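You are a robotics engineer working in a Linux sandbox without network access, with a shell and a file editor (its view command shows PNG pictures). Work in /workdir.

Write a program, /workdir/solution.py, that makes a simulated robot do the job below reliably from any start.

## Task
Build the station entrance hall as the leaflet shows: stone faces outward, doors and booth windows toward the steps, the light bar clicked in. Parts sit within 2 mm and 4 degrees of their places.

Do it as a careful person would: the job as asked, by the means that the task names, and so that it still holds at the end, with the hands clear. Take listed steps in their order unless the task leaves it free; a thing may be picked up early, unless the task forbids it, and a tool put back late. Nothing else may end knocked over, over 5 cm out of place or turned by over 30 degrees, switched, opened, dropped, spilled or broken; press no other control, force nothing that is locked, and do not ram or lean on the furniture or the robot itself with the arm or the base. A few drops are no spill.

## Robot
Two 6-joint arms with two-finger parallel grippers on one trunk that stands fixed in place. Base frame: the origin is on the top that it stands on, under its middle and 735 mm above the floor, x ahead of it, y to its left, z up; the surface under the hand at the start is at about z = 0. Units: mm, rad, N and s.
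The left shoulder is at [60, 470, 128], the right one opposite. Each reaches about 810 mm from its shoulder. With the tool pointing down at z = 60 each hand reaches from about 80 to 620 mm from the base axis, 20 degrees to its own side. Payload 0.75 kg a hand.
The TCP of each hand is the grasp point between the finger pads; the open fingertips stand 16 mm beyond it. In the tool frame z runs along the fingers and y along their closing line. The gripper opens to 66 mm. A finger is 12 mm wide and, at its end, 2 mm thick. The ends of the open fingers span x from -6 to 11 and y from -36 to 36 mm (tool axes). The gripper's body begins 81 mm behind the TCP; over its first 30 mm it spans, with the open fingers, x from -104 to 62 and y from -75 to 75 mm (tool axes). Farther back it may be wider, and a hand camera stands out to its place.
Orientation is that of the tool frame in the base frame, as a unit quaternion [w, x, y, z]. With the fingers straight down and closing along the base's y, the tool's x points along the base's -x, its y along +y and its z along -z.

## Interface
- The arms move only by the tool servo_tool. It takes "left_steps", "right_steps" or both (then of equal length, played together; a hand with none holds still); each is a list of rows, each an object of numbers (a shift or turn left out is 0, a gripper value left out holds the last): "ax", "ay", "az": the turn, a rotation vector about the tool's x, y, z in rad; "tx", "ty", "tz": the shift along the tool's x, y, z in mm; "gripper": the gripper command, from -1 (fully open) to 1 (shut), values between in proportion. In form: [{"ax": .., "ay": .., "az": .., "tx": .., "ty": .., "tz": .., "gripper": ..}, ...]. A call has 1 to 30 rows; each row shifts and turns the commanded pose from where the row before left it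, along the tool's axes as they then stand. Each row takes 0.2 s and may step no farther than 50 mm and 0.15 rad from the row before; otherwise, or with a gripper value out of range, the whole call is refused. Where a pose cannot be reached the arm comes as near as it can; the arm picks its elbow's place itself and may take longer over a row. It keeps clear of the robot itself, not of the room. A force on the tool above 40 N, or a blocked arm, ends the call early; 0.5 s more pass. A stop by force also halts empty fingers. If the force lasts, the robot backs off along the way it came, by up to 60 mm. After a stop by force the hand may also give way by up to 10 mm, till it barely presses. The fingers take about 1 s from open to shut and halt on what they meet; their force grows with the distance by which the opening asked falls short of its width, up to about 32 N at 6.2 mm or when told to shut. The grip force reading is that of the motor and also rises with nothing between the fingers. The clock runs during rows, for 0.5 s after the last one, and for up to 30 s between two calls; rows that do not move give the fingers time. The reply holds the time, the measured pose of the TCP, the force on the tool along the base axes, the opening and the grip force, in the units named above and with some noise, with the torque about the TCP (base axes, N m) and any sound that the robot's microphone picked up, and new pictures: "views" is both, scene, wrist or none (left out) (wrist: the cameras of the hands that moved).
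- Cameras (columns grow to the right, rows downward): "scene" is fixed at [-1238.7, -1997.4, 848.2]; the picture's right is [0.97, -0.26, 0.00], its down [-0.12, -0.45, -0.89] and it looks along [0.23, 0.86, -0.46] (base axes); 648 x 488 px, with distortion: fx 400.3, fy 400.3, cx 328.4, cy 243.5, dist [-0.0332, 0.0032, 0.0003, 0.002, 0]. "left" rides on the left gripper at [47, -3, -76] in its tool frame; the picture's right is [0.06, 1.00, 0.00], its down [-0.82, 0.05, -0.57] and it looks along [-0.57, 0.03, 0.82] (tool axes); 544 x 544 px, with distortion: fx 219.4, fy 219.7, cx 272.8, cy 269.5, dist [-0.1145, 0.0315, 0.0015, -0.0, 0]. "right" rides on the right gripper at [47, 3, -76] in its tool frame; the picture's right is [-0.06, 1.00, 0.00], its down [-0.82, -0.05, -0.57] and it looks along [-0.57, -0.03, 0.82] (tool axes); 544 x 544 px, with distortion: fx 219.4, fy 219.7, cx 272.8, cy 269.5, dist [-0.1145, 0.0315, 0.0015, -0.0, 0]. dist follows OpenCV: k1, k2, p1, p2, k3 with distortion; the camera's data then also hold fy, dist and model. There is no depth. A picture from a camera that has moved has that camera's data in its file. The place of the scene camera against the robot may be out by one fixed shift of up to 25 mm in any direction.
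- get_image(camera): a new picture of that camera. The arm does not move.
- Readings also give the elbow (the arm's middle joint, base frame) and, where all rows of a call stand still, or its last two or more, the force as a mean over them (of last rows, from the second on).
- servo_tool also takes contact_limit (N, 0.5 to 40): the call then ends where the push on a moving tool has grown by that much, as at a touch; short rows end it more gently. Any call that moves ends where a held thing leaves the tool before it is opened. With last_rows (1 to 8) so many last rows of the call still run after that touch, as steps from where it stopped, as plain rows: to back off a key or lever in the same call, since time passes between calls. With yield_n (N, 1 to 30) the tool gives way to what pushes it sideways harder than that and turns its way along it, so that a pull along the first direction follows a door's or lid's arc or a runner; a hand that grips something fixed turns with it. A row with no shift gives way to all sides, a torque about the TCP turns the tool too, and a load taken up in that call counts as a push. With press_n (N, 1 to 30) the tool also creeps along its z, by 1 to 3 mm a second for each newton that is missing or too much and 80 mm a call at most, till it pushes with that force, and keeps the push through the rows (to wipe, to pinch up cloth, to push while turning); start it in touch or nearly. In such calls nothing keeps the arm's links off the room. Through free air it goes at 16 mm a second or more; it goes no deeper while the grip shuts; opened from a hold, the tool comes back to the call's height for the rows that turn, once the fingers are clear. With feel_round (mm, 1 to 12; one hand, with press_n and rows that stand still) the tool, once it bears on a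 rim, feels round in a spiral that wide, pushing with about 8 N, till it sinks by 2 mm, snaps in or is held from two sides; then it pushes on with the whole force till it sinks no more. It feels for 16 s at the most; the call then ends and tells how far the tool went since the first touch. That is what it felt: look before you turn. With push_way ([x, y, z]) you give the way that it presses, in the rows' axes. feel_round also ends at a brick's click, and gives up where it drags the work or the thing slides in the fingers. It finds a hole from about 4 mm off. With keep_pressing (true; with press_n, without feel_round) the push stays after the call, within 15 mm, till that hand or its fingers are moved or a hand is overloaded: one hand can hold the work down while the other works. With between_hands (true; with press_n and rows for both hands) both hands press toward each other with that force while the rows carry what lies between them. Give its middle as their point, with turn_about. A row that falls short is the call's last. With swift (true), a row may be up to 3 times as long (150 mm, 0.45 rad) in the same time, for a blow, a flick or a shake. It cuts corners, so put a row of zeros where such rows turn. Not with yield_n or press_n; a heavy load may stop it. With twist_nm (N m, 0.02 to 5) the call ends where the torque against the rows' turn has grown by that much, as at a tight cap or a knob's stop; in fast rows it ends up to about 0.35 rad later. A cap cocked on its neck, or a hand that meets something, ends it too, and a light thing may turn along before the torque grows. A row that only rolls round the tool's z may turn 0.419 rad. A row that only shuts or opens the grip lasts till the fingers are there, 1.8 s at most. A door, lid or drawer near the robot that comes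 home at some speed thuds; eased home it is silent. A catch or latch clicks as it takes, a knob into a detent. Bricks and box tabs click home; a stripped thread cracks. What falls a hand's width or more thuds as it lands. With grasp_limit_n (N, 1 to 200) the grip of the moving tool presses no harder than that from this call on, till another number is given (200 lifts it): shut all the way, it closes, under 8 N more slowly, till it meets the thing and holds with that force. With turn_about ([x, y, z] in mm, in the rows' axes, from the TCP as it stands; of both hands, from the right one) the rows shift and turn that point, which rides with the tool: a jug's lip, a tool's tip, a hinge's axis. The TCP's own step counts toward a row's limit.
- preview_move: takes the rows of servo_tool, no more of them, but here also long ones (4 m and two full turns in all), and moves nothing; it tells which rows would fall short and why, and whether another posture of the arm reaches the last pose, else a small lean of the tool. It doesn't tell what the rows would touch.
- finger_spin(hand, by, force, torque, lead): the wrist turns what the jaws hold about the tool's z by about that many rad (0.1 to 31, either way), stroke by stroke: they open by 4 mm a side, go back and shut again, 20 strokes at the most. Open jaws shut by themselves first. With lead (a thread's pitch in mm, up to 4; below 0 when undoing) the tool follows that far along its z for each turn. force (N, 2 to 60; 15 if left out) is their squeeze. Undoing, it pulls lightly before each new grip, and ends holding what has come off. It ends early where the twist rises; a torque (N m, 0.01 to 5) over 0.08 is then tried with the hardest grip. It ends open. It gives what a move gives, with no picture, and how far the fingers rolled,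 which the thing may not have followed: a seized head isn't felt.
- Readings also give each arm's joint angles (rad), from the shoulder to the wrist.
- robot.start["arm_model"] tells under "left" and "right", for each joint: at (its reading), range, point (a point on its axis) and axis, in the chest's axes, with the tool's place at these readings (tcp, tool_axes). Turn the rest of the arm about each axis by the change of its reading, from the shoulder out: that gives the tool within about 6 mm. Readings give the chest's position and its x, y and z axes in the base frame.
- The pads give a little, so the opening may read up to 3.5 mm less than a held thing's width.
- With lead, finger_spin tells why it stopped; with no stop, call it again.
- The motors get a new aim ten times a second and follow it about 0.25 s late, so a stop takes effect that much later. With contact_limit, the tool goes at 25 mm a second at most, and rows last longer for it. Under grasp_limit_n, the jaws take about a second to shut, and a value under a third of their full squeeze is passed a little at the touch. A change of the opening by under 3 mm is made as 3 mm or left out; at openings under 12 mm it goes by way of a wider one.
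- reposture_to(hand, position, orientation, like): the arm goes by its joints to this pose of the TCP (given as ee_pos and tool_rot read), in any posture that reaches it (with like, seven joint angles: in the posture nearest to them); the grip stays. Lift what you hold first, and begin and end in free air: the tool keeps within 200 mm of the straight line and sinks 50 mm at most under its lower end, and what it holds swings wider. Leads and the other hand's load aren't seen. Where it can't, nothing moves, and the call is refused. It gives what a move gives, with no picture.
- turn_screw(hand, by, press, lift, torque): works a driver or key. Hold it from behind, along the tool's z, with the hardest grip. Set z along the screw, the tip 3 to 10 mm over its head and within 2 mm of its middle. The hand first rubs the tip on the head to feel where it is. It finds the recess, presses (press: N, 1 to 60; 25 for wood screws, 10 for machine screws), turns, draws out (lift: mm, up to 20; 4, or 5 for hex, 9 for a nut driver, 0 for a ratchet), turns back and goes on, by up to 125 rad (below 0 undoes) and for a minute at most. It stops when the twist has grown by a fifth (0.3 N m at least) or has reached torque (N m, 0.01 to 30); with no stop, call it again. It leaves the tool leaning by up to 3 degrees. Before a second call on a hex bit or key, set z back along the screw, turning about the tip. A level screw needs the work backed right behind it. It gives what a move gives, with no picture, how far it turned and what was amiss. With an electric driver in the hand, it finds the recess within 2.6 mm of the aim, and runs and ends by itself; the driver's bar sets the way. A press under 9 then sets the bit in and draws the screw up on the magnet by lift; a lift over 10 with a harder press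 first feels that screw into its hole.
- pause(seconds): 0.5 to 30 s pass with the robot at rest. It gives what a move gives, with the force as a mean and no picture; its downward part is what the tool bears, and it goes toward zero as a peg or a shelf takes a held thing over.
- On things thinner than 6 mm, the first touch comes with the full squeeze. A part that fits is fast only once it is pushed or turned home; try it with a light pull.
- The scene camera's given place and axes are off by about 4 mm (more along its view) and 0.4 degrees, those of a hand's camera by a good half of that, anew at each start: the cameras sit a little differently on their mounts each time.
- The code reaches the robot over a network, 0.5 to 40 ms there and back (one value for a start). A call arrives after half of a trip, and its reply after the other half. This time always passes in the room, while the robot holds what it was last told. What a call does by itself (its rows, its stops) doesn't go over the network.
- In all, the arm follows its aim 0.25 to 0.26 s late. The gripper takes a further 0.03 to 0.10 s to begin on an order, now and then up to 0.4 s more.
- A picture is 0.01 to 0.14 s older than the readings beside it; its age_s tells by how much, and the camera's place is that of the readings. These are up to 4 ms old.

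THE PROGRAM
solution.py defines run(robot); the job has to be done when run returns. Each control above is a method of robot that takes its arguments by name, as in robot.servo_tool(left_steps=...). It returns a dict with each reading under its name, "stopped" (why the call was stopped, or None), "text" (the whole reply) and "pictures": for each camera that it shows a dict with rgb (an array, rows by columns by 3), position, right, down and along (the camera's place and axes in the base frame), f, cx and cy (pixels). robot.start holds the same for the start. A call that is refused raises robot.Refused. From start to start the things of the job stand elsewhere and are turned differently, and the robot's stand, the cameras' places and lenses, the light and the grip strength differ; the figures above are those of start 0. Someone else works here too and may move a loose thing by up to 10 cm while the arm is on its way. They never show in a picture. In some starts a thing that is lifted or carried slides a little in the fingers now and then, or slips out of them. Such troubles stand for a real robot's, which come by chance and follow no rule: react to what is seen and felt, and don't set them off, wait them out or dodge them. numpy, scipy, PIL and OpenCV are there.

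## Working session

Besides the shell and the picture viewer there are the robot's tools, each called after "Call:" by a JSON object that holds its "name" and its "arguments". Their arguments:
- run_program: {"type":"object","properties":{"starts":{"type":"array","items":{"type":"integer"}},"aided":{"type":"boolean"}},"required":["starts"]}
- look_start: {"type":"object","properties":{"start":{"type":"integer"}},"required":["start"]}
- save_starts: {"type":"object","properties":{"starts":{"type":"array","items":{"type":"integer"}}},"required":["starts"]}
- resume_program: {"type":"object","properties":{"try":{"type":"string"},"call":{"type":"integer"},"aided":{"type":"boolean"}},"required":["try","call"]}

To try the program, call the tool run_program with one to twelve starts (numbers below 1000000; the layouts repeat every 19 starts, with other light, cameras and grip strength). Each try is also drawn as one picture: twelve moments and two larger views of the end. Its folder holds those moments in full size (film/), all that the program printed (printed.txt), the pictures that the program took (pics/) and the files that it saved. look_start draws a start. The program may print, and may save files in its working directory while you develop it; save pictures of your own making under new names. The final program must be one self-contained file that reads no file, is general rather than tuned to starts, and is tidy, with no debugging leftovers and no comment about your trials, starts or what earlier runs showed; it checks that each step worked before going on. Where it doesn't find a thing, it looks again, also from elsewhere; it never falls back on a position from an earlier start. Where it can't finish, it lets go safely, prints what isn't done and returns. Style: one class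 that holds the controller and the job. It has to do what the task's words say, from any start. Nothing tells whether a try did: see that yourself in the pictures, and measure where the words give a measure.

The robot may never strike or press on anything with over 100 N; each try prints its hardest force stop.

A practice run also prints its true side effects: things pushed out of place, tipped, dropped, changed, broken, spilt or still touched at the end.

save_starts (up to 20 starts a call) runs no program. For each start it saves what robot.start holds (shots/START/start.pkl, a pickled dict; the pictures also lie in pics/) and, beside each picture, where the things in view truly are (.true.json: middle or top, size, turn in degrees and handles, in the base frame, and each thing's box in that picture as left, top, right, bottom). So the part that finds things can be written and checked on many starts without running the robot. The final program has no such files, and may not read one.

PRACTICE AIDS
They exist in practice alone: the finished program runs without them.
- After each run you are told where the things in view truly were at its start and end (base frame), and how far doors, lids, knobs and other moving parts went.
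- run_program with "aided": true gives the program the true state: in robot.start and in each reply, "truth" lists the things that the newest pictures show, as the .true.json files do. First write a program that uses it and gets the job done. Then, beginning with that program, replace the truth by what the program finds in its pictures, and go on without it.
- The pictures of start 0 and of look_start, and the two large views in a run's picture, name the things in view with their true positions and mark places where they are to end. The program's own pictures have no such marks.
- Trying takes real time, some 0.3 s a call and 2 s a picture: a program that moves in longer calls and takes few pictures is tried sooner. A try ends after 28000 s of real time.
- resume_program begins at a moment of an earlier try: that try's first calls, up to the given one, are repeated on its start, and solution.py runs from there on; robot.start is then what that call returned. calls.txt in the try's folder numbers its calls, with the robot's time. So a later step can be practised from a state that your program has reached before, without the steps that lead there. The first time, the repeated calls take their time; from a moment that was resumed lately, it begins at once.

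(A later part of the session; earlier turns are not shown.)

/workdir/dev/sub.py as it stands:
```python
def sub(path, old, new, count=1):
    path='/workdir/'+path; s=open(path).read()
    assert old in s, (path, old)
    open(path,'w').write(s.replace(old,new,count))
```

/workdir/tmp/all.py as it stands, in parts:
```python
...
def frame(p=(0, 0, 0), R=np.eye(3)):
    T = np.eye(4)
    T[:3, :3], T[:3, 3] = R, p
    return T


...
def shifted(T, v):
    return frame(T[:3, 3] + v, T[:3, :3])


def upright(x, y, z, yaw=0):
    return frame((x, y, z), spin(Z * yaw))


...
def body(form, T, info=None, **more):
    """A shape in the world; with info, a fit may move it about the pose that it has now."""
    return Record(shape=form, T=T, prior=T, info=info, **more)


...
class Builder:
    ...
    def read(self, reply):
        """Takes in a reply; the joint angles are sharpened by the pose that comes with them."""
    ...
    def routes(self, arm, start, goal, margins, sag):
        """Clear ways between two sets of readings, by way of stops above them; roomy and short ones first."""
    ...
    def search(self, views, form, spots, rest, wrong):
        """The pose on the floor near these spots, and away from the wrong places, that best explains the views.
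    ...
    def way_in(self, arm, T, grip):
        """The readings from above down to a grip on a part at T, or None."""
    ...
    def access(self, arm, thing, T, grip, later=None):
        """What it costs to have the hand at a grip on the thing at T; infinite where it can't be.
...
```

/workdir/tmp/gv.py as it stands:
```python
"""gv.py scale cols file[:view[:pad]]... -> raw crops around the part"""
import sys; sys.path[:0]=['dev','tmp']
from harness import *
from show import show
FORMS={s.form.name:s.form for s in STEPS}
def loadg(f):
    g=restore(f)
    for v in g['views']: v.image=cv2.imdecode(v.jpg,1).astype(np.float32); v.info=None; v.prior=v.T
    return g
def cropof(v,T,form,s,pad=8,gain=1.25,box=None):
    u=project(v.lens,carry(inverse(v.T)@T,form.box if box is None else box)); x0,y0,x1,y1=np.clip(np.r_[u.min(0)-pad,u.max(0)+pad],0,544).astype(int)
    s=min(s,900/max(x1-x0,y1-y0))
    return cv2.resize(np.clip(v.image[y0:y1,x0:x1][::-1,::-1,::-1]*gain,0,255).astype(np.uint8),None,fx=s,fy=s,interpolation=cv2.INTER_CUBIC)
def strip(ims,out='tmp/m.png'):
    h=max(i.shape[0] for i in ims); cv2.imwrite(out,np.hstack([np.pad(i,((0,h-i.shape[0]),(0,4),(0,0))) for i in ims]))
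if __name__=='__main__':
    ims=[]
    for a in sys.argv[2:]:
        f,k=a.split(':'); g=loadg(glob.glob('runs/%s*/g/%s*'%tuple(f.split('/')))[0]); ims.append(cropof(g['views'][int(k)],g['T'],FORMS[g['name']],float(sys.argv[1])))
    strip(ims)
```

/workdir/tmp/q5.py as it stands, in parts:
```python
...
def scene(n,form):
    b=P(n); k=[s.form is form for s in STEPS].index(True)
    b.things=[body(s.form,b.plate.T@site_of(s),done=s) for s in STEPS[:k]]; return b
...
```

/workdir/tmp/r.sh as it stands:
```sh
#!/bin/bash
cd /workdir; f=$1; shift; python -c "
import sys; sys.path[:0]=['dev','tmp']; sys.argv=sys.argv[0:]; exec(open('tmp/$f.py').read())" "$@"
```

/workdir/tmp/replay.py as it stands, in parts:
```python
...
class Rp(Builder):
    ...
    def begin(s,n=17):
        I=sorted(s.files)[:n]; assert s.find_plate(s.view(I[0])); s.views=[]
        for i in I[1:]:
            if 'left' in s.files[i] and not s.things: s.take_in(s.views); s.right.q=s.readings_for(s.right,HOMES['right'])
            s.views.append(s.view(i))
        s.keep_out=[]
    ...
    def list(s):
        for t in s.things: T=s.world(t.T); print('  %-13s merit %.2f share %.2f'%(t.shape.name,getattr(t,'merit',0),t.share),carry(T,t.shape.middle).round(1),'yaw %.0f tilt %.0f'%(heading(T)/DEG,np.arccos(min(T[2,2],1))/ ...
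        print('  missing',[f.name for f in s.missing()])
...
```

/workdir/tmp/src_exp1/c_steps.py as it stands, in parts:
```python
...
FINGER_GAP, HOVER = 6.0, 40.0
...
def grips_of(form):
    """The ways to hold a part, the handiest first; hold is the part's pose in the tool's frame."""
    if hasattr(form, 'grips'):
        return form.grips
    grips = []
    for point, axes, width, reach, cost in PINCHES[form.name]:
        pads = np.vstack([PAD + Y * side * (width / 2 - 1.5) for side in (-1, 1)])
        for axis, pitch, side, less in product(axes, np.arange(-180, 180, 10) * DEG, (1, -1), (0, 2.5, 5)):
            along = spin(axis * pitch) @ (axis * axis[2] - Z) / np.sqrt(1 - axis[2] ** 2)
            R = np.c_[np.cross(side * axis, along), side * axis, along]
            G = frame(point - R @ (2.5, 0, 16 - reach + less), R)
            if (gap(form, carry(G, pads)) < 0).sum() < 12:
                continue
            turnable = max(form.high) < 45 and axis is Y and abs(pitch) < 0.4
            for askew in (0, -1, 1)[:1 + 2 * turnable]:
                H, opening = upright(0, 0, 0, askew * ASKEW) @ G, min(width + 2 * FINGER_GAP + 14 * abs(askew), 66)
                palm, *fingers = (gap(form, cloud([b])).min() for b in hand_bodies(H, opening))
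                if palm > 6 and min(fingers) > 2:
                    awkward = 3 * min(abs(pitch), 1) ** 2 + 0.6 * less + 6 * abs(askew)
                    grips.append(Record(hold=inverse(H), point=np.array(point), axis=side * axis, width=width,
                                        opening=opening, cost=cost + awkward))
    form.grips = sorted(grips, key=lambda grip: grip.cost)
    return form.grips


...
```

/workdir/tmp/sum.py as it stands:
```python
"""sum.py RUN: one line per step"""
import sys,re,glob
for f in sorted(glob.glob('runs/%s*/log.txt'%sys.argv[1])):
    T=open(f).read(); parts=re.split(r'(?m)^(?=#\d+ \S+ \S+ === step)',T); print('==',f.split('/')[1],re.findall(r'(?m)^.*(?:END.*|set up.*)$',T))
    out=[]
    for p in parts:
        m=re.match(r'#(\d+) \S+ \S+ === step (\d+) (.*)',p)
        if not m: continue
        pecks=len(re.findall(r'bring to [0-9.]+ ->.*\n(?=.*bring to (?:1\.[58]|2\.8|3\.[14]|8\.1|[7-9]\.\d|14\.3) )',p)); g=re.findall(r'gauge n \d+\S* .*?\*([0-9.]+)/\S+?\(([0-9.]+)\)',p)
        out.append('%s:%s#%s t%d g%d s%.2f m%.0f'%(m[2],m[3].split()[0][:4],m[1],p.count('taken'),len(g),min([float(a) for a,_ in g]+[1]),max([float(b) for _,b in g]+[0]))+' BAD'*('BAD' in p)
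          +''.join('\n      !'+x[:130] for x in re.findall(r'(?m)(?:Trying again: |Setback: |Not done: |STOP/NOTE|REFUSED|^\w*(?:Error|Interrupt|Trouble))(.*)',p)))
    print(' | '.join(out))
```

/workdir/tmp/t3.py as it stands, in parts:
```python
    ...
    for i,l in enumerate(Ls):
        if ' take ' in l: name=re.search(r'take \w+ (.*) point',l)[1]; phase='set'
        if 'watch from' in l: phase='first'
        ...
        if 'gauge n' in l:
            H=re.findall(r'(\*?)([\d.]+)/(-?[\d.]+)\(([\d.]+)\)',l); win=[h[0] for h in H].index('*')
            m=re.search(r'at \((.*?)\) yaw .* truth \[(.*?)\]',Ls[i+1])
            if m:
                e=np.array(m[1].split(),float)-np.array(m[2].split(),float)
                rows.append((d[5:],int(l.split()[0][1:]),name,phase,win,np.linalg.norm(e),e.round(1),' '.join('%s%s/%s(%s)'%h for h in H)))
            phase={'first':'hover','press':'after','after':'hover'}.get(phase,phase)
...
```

```bash
cd /workdir && python - <<'E'
import sys; sys.path.insert(0,'dev')
from sub import sub
p='src/c_steps.py'
sub(p,'''    form.grips = sorted(grips, key=lambda grip: grip.cost)
''','''    # Where the hand has no room over a small part, it stands aside and one finger sweeps the part to the middle.
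    small = form.high[2] < 45 and form.high[1] < 20
    for grip, side in product([grip for grip in grips if small and grip.cost < 6], (-1, 1)):
        hold = shifted(grip.hold, Y * side * (33 - grip.width / 2 - FINGER_GAP))
        grips.append(Record(**dict(vars(grip), hold=hold, opening=66, cost=grip.cost + 7)))
    form.grips = sorted(grips, key=lambda grip: grip.cost)
''')
E
bash tmp/r.sh q5
cat > tmp/q6.py <<'E'
from q5 import *
def best(b,t):
    out=' '
    for arm in b.arms[:1]:
        for g in grips_of(t.shape):
            if b.access(arm,t,t.T,g)<np.inf:
                path=b.way_in(arm,t.T,g); o=arm.opening; arm.opening=g.opening
                r=next(b.routes(arm,arm.q,path[0],MARGINS,0),None); arm.opening=o
                if r is not None: return '.' if g.cost<4 else 'o' if g.cost<7 else '+'
                out='r'
    return out
form=FORMS[sys.argv[1]]; b=scene(2,form if sys.argv[2]=='1' else BENCH); t=body(form,frame(),done=False); b.things.append(t)
for x in (440,455,470,485):
    row=''
    for y in range(-340,-59,20):
        t.T=upright(x,y,9,90*DEG if form is BAR else .3); row+=best(b,t)
    print(x,row,flush=True)
E
(timeout 550 bash tmp/r.sh q6 dome 1 > tmp/o1.txt &  (timeout 270 bash tmp/r.sh q6 "light bar" 1; timeout 270 bash tmp/r.sh q6 turret 1) > tmp/o2.txt; wait); cat tmp/o1.txt tmp/o2.txt
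```

```text
dome 1 right Counter({'down': 10080, 'beside': 1375, 'above': 529, 'reach': 409, 'floor': 398, 'ok': 1})
     ok [ 5.  8.  8. 10.] cost 5.3 [0 0 8] z [ 0.2   0.74 -0.64] x [-0.17 -0.62 -0.77]
     above [3. 6. 7. 9.] cost 3.8 [0 0 8] z [ 0.2   0.74 -0.64] x [-0.17 -0.62 -0.77]
     above [21. 14.  8.  2.] cost 10.4 [0 0 8] z [-0.24  0.24 -0.94] x [ 0.66 -0.66 -0.34]
     above [11. 11.  8.  2.] cost 10.8 [0 0 8] z [-0.13  0.48 -0.87] x [ 0.22 -0.84 -0.5 ]
dome 1 left Counter({'down': 10080, 'reach': 2712})
light bar 0 right Counter({'down': 514, 'floor': 149, 'reach': 148, 'above': 74, 'beside': 51, 'ok': 36})
     ok [30. 30. 23. 17.] cost 10.0 [0 0 5] z [ 0.  0. -1.] x [-0. -1.  0.]
     ok [30. 30. 23. 17.] cost 10.0 [0 0 5] z [ 0.  0. -1.] x [0. 1. 0.]
     ok [30. 28. 22. 16.] cost 8.5 [0 0 5] z [ 0.  0. -1.] x [-0. -1.  0.]
     ok [30. 28. 22. 16.] cost 8.5 [0 0 5] z [ 0.  0. -1.] x [0. 1. 0.]
light bar 0 left Counter({'down': 514, 'reach': 433, 'floor': 20, 'beside': 5})
light bar 1 right Counter({'down': 514, 'floor': 149, 'reach': 148, 'beside': 91, 'above': 70})
     above [ 6.  3.  1. -1.] cost 3.0 [0 0 5] z [ 0.  0. -1.] x [-0. -1.  0.]
     above [ 6.  3.  1. -1.] cost 3.0 [0 0 5] z [ 0.  0. -1.] x [0. 1. 0.]
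     above [ 6.  3.  1. -1.] cost 7.1 [-58   0   5] z [ 0.  0. -1.] x [-0. -1.  0.]
     above [ 6.  3.  1. -1.] cost 7.1 [-58   0   5] z [ 0.  0. -1.] x [0. 1. 0.]
light bar 1 left Counter({'down': 514, 'reach': 433, 'floor': 20, 'beside': 5})
Still running in the background as job /tmp/bash_jobs.1000/5f44143427da (pid 24916).
```

```bash
cd /workdir && cat tmp/o1.txt; echo; cat tmp/o2.txt; pkill -f q6
```

```text
440 ....+       rr.
455 ...++r      r+.
470 ....        ...

440 ..ooo+r   r+++o
455 ...ooor   +oo..
470 ....oo    rooo.
485 o++++     r++++
440 ...o.....+.....
455 ......+ +..o.++
470 .....+    +oooo
485 ..+++      oooo
```

```bash
cd /workdir && cat > tmp/q7.py <<'E'
from replay import *
b=Rp(sys.argv[1]); b.begin(int(sys.argv[2])); b.list()
E
(SRC=/workdir/tmp/src_c15 bash tmp/r.sh q7 047_start112 17 > tmp/o1.txt 2>&1 & sleep 2; bash tmp/r.sh q7 047_start112 17 > tmp/o2.txt 2>&1; wait); cat tmp/o1.txt tmp/o2.txt; cat tmp/dall.sh; sed -n 24,60p runs/047_start112/log.txt | cut -c1-170 | grep -v "bring\|gauge\|   at "
```

```text
  roof          merit 0.89 share 0.78 [ 456.2 -532.8   29.2] yaw -25 tilt 0
  window wall   merit 0.71 share 0.72 [404.3  35.2  59.7] yaw -90 tilt 0
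  ceiling frame merit 0.95 share 0.77 [ 274.7 -435.5   20.3] yaw -90 tilt 0
  side wall     merit 0.81 share 0.78 [294.2 -14.4  60. ] yaw -90 tilt 0
  side wall     merit 0.63 share 0.00 [294.1  85.7  59.5] yaw -89 tilt 0
  light bar     merit 0.88 share 0.84 [ 458.7 -200.1   12.9] yaw 90 tilt 0
  column        merit 0.70 share 0.65 [234.2 -24.1  62.9] yaw -91 tilt 0
  column        merit 0.72 share 0.50 [234.2  16.   63.4] yaw -90 tilt 0
  column        merit 0.71 share 0.00 [234.2  56.1  63.4] yaw -89 tilt 0
  column        merit 0.75 share 0.58 [234.3 -64.   62.3] yaw -90 tilt 0
  column        merit 0.62 share 0.00 [234.1  96.1  63.5] yaw -88 tilt 0
  column        merit 0.56 share 0.00 [234.1 136.2  62.7] yaw -89 tilt 0
  door wall     merit 0.76 share 0.78 [349.5  35.5  59.6] yaw -90 tilt 0
  turret        merit 0.52 share 0.00 [444.4  40.7  31.4] yaw -22 tilt 148
  bench         merit 0.54 share 0.49 [ 101.6 -359.2    8. ] yaw -27 tilt 0
  bench         merit 0.64 share 0.68 [109.4 -96.7  10. ] yaw -1 tilt 0
  dome          merit 0.59 share 0.64 [ 230.3 -314.1   23.8] yaw -112 tilt 0
  missing ['booth']
  roof          merit 0.88 share 0.73 [ 456.2 -532.8   29.4] yaw -25 tilt 0
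  window wall   merit 0.69 share 0.72 [404.4  35.4  59.5] yaw -90 tilt 0
  door wall     merit 0.70 share 0.74 [349.5  35.6  59.5] yaw -90 tilt 0
  ceiling frame merit 0.94 share 0.71 [ 274.7 -435.6   20.3] yaw -90 tilt 0
  side wall     merit 0.75 share 0.78 [294.2 -14.4  59.9] yaw -90 tilt 0
  side wall     merit 0.57 share 0.00 [294.2  85.6  59.5] yaw -90 tilt 0
  light bar     merit 0.83 share 0.71 [ 458.7 -200.1   12.9] yaw -90 tilt 0
  booth         merit 0.78 share 0.00 [448.4  42.8  26.4] yaw -40 tilt 0
  column        merit 0.60 share 0.63 [234.1 -24.1  62.7] yaw -91 tilt 0
  column        merit 0.62 share 0.58 [234.1  16.   63.2] yaw -90 tilt 0
  column        merit 0.59 share 0.00 [234.1  56.1  63.2] yaw -89 tilt 0
  column        merit 0.69 share 0.53 [234.3 -64.   62.2] yaw -90 tilt 0
  column        merit 0.54 share 0.00 [234.1  96.1  63.5] yaw -88 tilt 0
  column        merit 0.53 share 0.00 [234.1 136.3  62.6] yaw -89 tilt 0
  bench         merit 0.51 share 0.40 [ 101.4 -359.4    7.8] yaw 153 tilt 0
  bench         merit 0.59 share 0.67 [109.3 -96.7  10.3] yaw 180 tilt 0
  dome          merit 0.58 share 0.62 [ 230.3 -314.1   23.8] yaw -113 tilt 0
  missing ['turret']
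export OMP_NUM_THREADS=1
python3 tmp/det.py 0 2 4 6 8 10 12 14 16 18 > tmp/dA.txt 2>&1 & python3 tmp/det.py 1 3 5 7 9 11 13 15 17 > tmp/dB.txt 2>&1; wait; cat tmp/dA.txt tmp/dB.txt > tmp/d.txt
    turret        merit 0.49 share 0.15 at (444.7 44.8 34.6) yaw -129.4 tilt 137.0 truth [366. 173.  31.] 158 0 BAD
    bench         merit 0.54 share 0.00 at (110.3 -96.7 8.7) yaw -0.2 tilt 0.0 truth [111. -97.   9.] 179 0
    dome          merit 0.71 share 0.00 at (230.1 -314.6 24.1) yaw -158.7 tilt 0.0
    right joints [-0.1   0.85  0.18 -0.88  0.61  1.02] base [0.8 4.2 2.3 | 0.0 0.0 1.5] eye [-0.5 -2.2 -6.0 | 0.2 0.1 0.0] sd [0.3 0.3 0.8 | 0.0 0.1 0.3]
    left joints [-1.28 -0.09 -0.31  3.48 -1.14 -0.45] base [-23.8 2.7 2.4 | 0.2 0.2 1.5] eye [-1.4 0.8 -0.7 | 0.2 0.1 -0.0] sd [0.2 0.3 0.3 | 0.0 0.1 0.3]
#132 217s c128 === step 99 way
#140 262s c131 inspect light bar merit 0.91 share 0.77 front 0.0 at (459.5 -199.4 11.8) yaw 89.9 tilt 0.0 truth [ 458. -200.   13.] -90 0
#140 262s c132 take right light bar point [0 0 5] axis [-0. -1. -0.] cost 1.5 tool z [ 0.  0. -1.] x [-0.02  1.    0.  ]
#144 268s c132   refine share 0.89 n 148 [-1.3 -1.2 2.8 | 0.0 0.0 -0.1]
#148 271s c132   refine share 0.90 n 166 [-0.3 -0.1 0.3 | 0.0 0.0 0.1]
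#150 273s c132   taken opening 11.8 [0.3 -0.0 -0.5 | 0.0 -0.1 -0.0]
#151 274s c132 set down at [ 130. -208.    0.] up [0. 0. 1.]
#163 301s c138 === step 99 way
#163 301s c138 === step 0 bench
#169 316s c140 inspect bench merit 0.59 share 0.53 front 0.0 at (110.5 -97.2 9.9) yaw -0.7 tilt 0.0 truth [111. -97.   9.] 179 0
#169 316s c141 take right bench point [ 0  0 10] axis [-1. -0. -0.] cost 0.0 tool z [ 0.  0. -1.] x [ 0.01 -1.    0.  ]
#173 325s c141   refine share 0.52 n 57 [-0.5 0.2 -0.6 | 0.0 0.0 0.3]
#177 328s c141   refine share 0.44 n 70 [-0.1 -0.1 -0.2 | 0.0 0.0 -0.1]
#179 331s c141   taken opening 34.8 [-0.4 0.0 -0.5 | -0.0 -0.2 0.0]
#184 344s c142   watch from [-159.  167.  154.] 2
#192 352s c145   AGAIN from [-13. 232. 155.] 2
```

```bash
cd /workdir && cat tmp/det.py; ls -la tmp/d.txt; head -30 tmp/d.txt | cut -c1-200; ls tmp/d*.py
```

```text
"""offline replay of a survey: plate detection, calibration, detection"""
import sys; sys.path[:0]=['dev','tmp']
from gt import *
ORDER=[ROOF,FRAME,DOOR_WALL,WINDOW_WALL,SIDE_WALL,SIDE_WALL]+[COLUMN]*6+[BAR,TURRET,BOOTH,BENCH,BENCH,DOME]
def judge(n,form,T):
    c=carry(T,form.middle); C=[t for t in TR[n] if SH.get(t['name']) is form]
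    tilt=np.degrees(np.arccos(np.clip(T[2,2],-1,1)))
    if not C: return 'no truth %s yaw %.0f tilt %.0f'%(c.round(),heading(T)/DEG,tilt),False
    t=min(C,key=lambda t:np.linalg.norm(t['centre']-c)); m=360/form.turns if form is not DOME else 1e-3; dy=(heading(T)/DEG-t['yaw']+m/2)%m-m/2
    bad=np.linalg.norm(c-t['centre'])>4 or (abs(dy)>6 and t['tilt']<40) or abs(tilt-t['tilt'])>8
    return 'd %s yaw %.1f tilt %.0f/%d'%((c-t['centre']).round(1),dy,tilt,t['tilt']),bad
class Fake(Builder):
    pass
    def __init__(s,n):
        s.n=n; s.d=load(n); s.start=pickle.load(open(f'shots/{n}/start.pkl','rb')); Builder.__init__(s,s); s.true=scenery(n)[-1].T; s.rows_=[]
    def get_image(s,camera): return dict(pictures={camera:s.p})
    def view(s,i):
        s.p=s.d['pics'][i]; arm=s.right if s.p['hand']=='right' else s.left; arm.q=s.p['q']; v=s.snap(arm); v.n=i
        W=s.plate.T@inverse(s.true) if s.plate else np.eye(4); k=HANDS.index(arm.name)
        v.screens=hand_bodies(s.tool(arm),66)+hand_bodies(W@s.p['tools'][1-k],66); return v
    def appraise(s,views,form,T):
        thing=super().appraise(views,form,T); (gain,),(area,)=evidence(views,form,thing.T[None]); s.note(form,thing,gain,area); return thing
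    def note(s,form,thing,gain,area):
        thing.text='%d %-13s area %6.0f q %5.2f share %.2f merit %.2f '%(s.n,form.name,area,gain/(area+1),thing.share,thing.merit); t,bad=judge(s.n,form,s.true@inverse(s.plate.T)@thing.T); thing.text+=t+' BAD'*bool(bad)
        print('   ',thing.text,flush=True)
    def first(s):
        v=s.view(0); ok=s.find_plate(v); print(s.n,'plate',ok and d6(offset(s.plate.T,s.true)),'%.2f'%v.share); return v
    def reg(s,v):
        n=len(s.fixes); s.register(v); ok=len(s.fixes)>n; e=d6(offset(s.true@inverse(s.plate.T)@v.T,s.d['pics'][v.n]['Tfit']))
        return '%d:%s%.2f(%.0f)'%(v.n,'' if ok else 'NO',v.share,np.linalg.norm(e[:3]))
if __name__=='__main__':
  for n in map(int,sys.argv[1:]):
    b=Fake(n); t0=time.time(); V=[b.first()]; out=[]
    for i in range(1,14): V.append(b.view(i)); out.append(b.reg(V[-1]))
    print(n,' '.join(out),'%.0fs'%(time.time()-t0)); missing=list(ORDER)
    for rnd in range(2):
        for v in V: digest(v,b.scenery+b.things)
        for strict in(True,False):
          for form in b.missing():
            th=b.locate(V,form,SURE if strict else FAIR)
            if th:
                print(th.text,'TAKEN'); b.things.append(th); missing=[f for i,f in enumerate(missing) if i!=[g is form for g in missing].index(True)]
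                for v in V: paint(v,[th])
        if rnd==0:
            out=[]
            for i in range(14,21): V.append(b.view(i)); out.append(b.reg(V[-1]))
            print(n,'left',' '.join(out),'%.0fs'%(time.time()-t0))
    print(n,'missing',[f.name for f in missing],'%.0fs'%(time.time()-t0))
    W=b.true@inverse(b.plate.T); pickle.dump([(t.shape.name,W@t.T) for t in b.things],open('tmp/lay/%d.pkl'%n,'wb'))
-rw-r--r-- 1 agent agent 116569 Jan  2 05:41 tmp/d.txt
0 plate [-12.63 -11.43   0.     0.     0.     0.13] 0.89
0 1:0.88(2) 2:0.90(0) 3:0.90(0) 4:0.90(0) 5:0.90(1) 6:0.88(1) 7:0.90(0) 8:0.83(4) 9:NO0.70(3) 10:0.82(1) 11:0.87(1) 12:0.86(2) 13:0.90(0) 4s
    0 roof          area  42534 q  3.44 share 0.80 merit 0.94 d [ 0.  -1.2  0.6] yaw -0.0 tilt 0/0
0 roof          area  42534 q  3.44 share 0.80 merit 0.94 d [ 0.  -1.2  0.6] yaw -0.0 tilt 0/0 TAKEN
    0 window wall   area  26812 q  2.53 share 0.67 merit 0.76 d [-0.3  0.6  0.3] yaw 0.0 tilt 0/0
0 window wall   area  26812 q  2.53 share 0.67 merit 0.76 d [-0.3  0.6  0.3] yaw 0.0 tilt 0/0 TAKEN
    0 door wall     area  22902 q  2.22 share 0.74 merit 0.82 d [-0.3  0.8  0.2] yaw 0.1 tilt 0/0
0 door wall     area  22902 q  2.22 share 0.74 merit 0.82 d [-0.3  0.8  0.2] yaw 0.1 tilt 0/0 TAKEN
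    0 ceiling frame area  33404 q  4.44 share 0.81 merit 1.00 d [-0.4 -0.7  0.3] yaw 0.0 tilt 0/0
0 ceiling frame area  33404 q  4.44 share 0.81 merit 1.00 d [-0.4 -0.7  0.3] yaw 0.0 tilt 0/0 TAKEN
    0 side wall     area   8899 q  2.50 share 0.76 merit 0.86 d [-0.5  0.8  0.6] yaw 0.1 tilt 0/0
0 side wall     area   8899 q  2.50 share 0.76 merit 0.86 d [-0.5  0.8  0.6] yaw 0.1 tilt 0/0 TAKEN
    0 side wall     area   4677 q  1.24 share 0.68 merit 0.71 d [-0.5  1.3 -0.1] yaw 0.2 tilt 0/0
0 side wall     area   4677 q  1.24 share 0.68 merit 0.71 d [-0.5  1.3 -0.1] yaw 0.2 tilt 0/0 TAKEN
    0 light bar     area   2308 q  2.65 share 0.85 merit 0.95 d [ 1.   1.5 -0.6] yaw 0.3 tilt 0/0
0 light bar     area   2308 q  2.65 share 0.85 merit 0.95 d [ 1.   1.5 -0.6] yaw 0.3 tilt 0/0 TAKEN
    0 turret        area   6542 q  3.37 share 0.69 merit 0.83 d [ 1.   0.2 -0.1] yaw 0.0 tilt 0/0
0 turret        area   6542 q  3.37 share 0.69 merit 0.83 d [ 1.   0.2 -0.1] yaw 0.0 tilt 0/0 TAKEN
    0 booth         area   5581 q  3.11 share 0.78 merit 0.91 d [-0.6  0.2  0. ] yaw -0.3 tilt 0/0
0 booth         area   5581 q  3.11 share 0.78 merit 0.91 d [-0.6  0.2  0. ] yaw -0.3 tilt 0/0 TAKEN
    0 column        area   3656 q  2.50 share 0.66 merit 0.75 d [-0.4  0.9  0.9] yaw 0.3 tilt 0/0
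0 column        area   3656 q  2.50 share 0.66 merit 0.75 d [-0.4  0.9  0.9] yaw 0.3 tilt 0/0 TAKEN
    0 column        area   3343 q  2.31 share 0.69 merit 0.78 d [-0.6  1.2  0.5] yaw 0.2 tilt 0/0
0 column        area   3343 q  2.31 share 0.69 merit 0.78 d [-0.6  1.2  0.5] yaw 0.2 tilt 0/0 TAKEN
    0 column        area   2858 q  2.46 share 0.66 merit 0.76 d [-0.7  1.5  0.2] yaw 1.1 tilt 0/0
0 column        area   2858 q  2.46 share 0.66 merit 0.76 d [-0.7  1.5  0.2] yaw 1.1 tilt 0/0 TAKEN
    0 column        area   2703 q  2.31 share 0.73 merit 0.82 d [-0.5  0.9  0.5] yaw 0.0 tilt 0/0
0 column        area   2703 q  2.31 share 0.73 merit 0.82 d [-0.5  0.9  0.5] yaw 0.0 tilt 0/0 TAKEN
    0 column        area   2198 q  1.99 share 0.66 merit 0.73 d [-0.5  1.7  0.4] yaw -1.3 tilt 0/0
0 column        area   2198 q  1.99 share 0.66 merit 0.73 d [-0.5  1.7  0.4] yaw -1.3 tilt 0/0 TAKEN
tmp/det.py
tmp/dist.py
```

```bash
cd /workdir && cat > tmp/t4.py <<'E'
"""t4.py RUNGLOB: gauge errors from logs"""
import glob,re,numpy as np,sys,collections
rows=[]
for d in sorted(glob.glob('runs/%s_start*'%sys.argv[1])):
    Ls=open(d+'/log.txt').read().split('\n'); name=None; phase=None
    for i,l in enumerate(Ls):
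        if ' take ' in l: name=re.search(r'take \w+ (.*) point',l)[1]; phase='set'
        if 'watch from' in l: phase='first'
        if ' press ' in l: phase='press'
        if 'VERIFY' in l: phase='verify'
        if 'gauge n' in l:
            H=re.findall(r'(\*?)([\d.]+)/(-?[\d.]+)\(([\d.]+)\)',l); win=[h[0] for h in H].index('*'); again='AGAIN' in Ls[i+2] and Ls[i+2].endswith('2')
            m=re.search(r'at \((.*?)\) yaw .* truth \[(.*?)\]',Ls[i+1])
            if m:
                e=np.array(m[1].split(),float)-np.array(m[2].split(),float)
                rows.append((d[5:],int(l.split()[0][1:]),name,phase,win,np.linalg.norm(e),e.round(1),' '.join('%s%s/%s(%s)'%h for h in H[:4]+H[win:win+1]*(win>3)),again,float(H[win][1]),re.search(r'gauge n (\S+)',l)[1]))
            if not again: phase={'first':'hover','press':'after','after':'hover'}.get(phase,phase)
G=collections.defaultdict(list)
for r in rows: G[r[2] if r[2] in('bench','column','dome') else 'wall' if 'wall' in r[2] else 'other',r[3]].append(r)
for k in sorted(G):
    F=[r for r in G[k] if not r[8]]; e=np.array([r[5] for r in F]); w=np.array([r[4] for r in F]); sh=np.array([r[9] for r in F])
    print('%-7s %-6s n %3d again %2d med %.1f >2: %2d >3: %2d  alt wins %2d (bad %d) share %.2f min %.2f'%(*k,len(e),len(G[k])-len(F),np.median(e),(e>2).sum(),(e>3).sum(),(w>0).sum(),((w>0)&(e>2.5)).sum(),np.median(sh),sh.min()))
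for r in rows:
    if r[5]>2.6 and r[3]!='set': print(*r[:4],r[6],r[10],r[7],'AGAIN'*r[8])
E
python tmp/t4.py 047; python tmp/sum.py 047 | cut -c1-700 | grep -v '^      !'
```

```text
bench   after  n   8 again  0 med 0.8 >2:  0 >3:  0  alt wins  1 (bad 0) share 0.68 min 0.49
bench   first  n   8 again  0 med 0.8 >2:  0 >3:  0  alt wins  0 (bad 0) share 0.56 min 0.42
bench   hover  n   8 again  2 med 0.8 >2:  0 >3:  0  alt wins  1 (bad 0) share 0.51 min 0.40
bench   press  n   8 again  2 med 1.2 >2:  0 >3:  0  alt wins  1 (bad 0) share 0.52 min 0.27
bench   set    n   1 again  0 med 1.2 >2:  0 >3:  0  alt wins  0 (bad 0) share 0.53 min 0.53
column  after  n  18 again  0 med 0.5 >2:  0 >3:  0  alt wins  0 (bad 0) share 0.69 min 0.58
column  first  n  18 again  1 med 0.6 >2:  0 >3:  0  alt wins  1 (bad 0) share 0.57 min 0.46
column  hover  n  29 again  3 med 0.6 >2:  0 >3:  0  alt wins  1 (bad 0) share 0.52 min 0.43
column  press  n  18 again  2 med 0.5 >2:  0 >3:  0  alt wins  0 (bad 0) share 0.53 min 0.42
column  verify n   1 again  0 med 0.7 >2:  0 >3:  0  alt wins  0 (bad 0) share 0.67 min 0.67
dome    after  n   1 again  0 med 0.4 >2:  0 >3:  0  alt wins  0 (bad 0) share 0.75 min 0.75
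dome    first  n   1 again  0 med 1.2 >2:  0 >3:  0  alt wins  1 (bad 0) share 0.77 min 0.77
dome    hover  n   1 again  0 med 0.9 >2:  0 >3:  0  alt wins  0 (bad 0) share 0.77 min 0.77
dome    press  n   1 again  0 med 0.8 >2:  0 >3:  0  alt wins  0 (bad 0) share 0.68 min 0.68
other   after  n  14 again  0 med 0.7 >2:  0 >3:  0  alt wins  1 (bad 0) share 0.83 min 0.71
other   first  n  13 again  0 med 0.8 >2:  0 >3:  0  alt wins  0 (bad 0) share 0.76 min 0.70
other   hover  n  25 again  2 med 0.7 >2:  0 >3:  0  alt wins  0 (bad 0) share 0.77 min 0.68
other   press  n  14 again  1 med 0.7 >2:  0 >3:  0  alt wins  2 (bad 0) share 0.79 min 0.71
wall    after  n  12 again  0 med 0.8 >2:  0 >3:  0  alt wins  0 (bad 0) share 0.75 min 0.60
wall    first  n  12 again  0 med 0.9 >2:  0 >3:  0  alt wins  1 (bad 0) share 0.69 min 0.60
wall    hover  n  28 again  7 med 0.8 >2:  0 >3:  0  alt wins  3 (bad 0) share 0.70 min 0.60
wall    press  n  12 again  0 med 0.9 >2:  0 >3:  0  alt wins  0 (bad 0) share 0.70 min 0.62
047_start120 339 side wall hover [ 2.1 -0.5 -2.7] 59(31+28) 0.64/0.2(0.5) 0.66/0.3(0.6) *0.64/1.0(3.9) AGAIN
== 047_start112 ["#132 217s c128 set up; missing ['booth', 'bench']", '#838 1478s c510 END wall 1458 rss 298 MB']
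99:way#132 t1 g1 s0.78 m1 | 99:way#163 t0 g0 s1.00 m0 | 0:benc#163 t1 g6 s0.27 m1 | 1:benc#213 t1 g6 s0.30 m2 | 2:boot#288 t0 g0 s1.00 m0 BAD
== 047_start113 ['#57 97s c39 set up; missing []', '#1092 1585s c365 END wall 1718 rss 289 MB']
99:way#57 t1 g1 s0.86 m1 | 99:way#87 t0 g0 s1.00 m0 | 0:benc#87 t1 g4 s0.54 m1 | 1:benc#126 t2 g5 s0.53 m2 | 2:boot#258 t1 g8 s0.71 m5 | 3:wind#321 t1 g4 s0.75 m2 | 4:side#362 t1 g4 s0.68 m2 | 5:side#400 t1 g4 s0.67 m1 | 6:door#443 t1 g8 s0.73 m4 | 7:colu#519 t1 g4 s0.59 m2 | 8:colu#556 t1 g4 s0.52 m1 | 9:colu#595 t1 g4 s0.56 m1 | 10:colu#634 t1 g4 s0.50 m2 | 11:colu#674 t1 g11 s0.51 m2 | 12:colu#764 t1 g4 s0.59 m2 | 13:ceil#803 t1 g4 s0.73 m1 | 14:ligh#845 t1 g4 s0.87 m1
== 047_start116 ['#57 100s c43 set up; missing []', '#1070 1763s c509 END wall 1976 rss 401 MB']
99:way#57 t1 g1 s0.80 m1 | 99:way#89 t0 g0 s1.00 m0 | 0:benc#89 t1 g4 s0.48 m1 | 1:benc#135 t1 g4 s0.68 m2 | 2:boot#179 t1 g4 s0.72 m1 | 3:wind#224 t1 g4 s0.71 m1 | 4:side#265 t1 g5 s0.60 m2 | 5:side#310 t1 g4 s0.62 m3 | 6:door#354 t1 g8 s0.69 m2 | 7:colu#418 t1 g4 s0.58 m1 | 8:colu#460 t1 g5 s0.46 m4 | 9:colu#504 t1 g5 s0.40 m1 | 10:colu#547 t1 g9 s0.43 m2 | 11:colu#624 t1 g4 s0.54 m1 | 12:colu#669 t1 g4 s0.60 m1 | 13:ceil#714 t1 g12 s0.67 m5 | 14:ligh#801 t1 g8 s0.83 m6
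== 047_start120 ['#57 100s c48 set up; missing []', '#859 1296s c326 END wall 1408 rss 378 MB']
99:way#57 t0 g0 s1.00 m0
```

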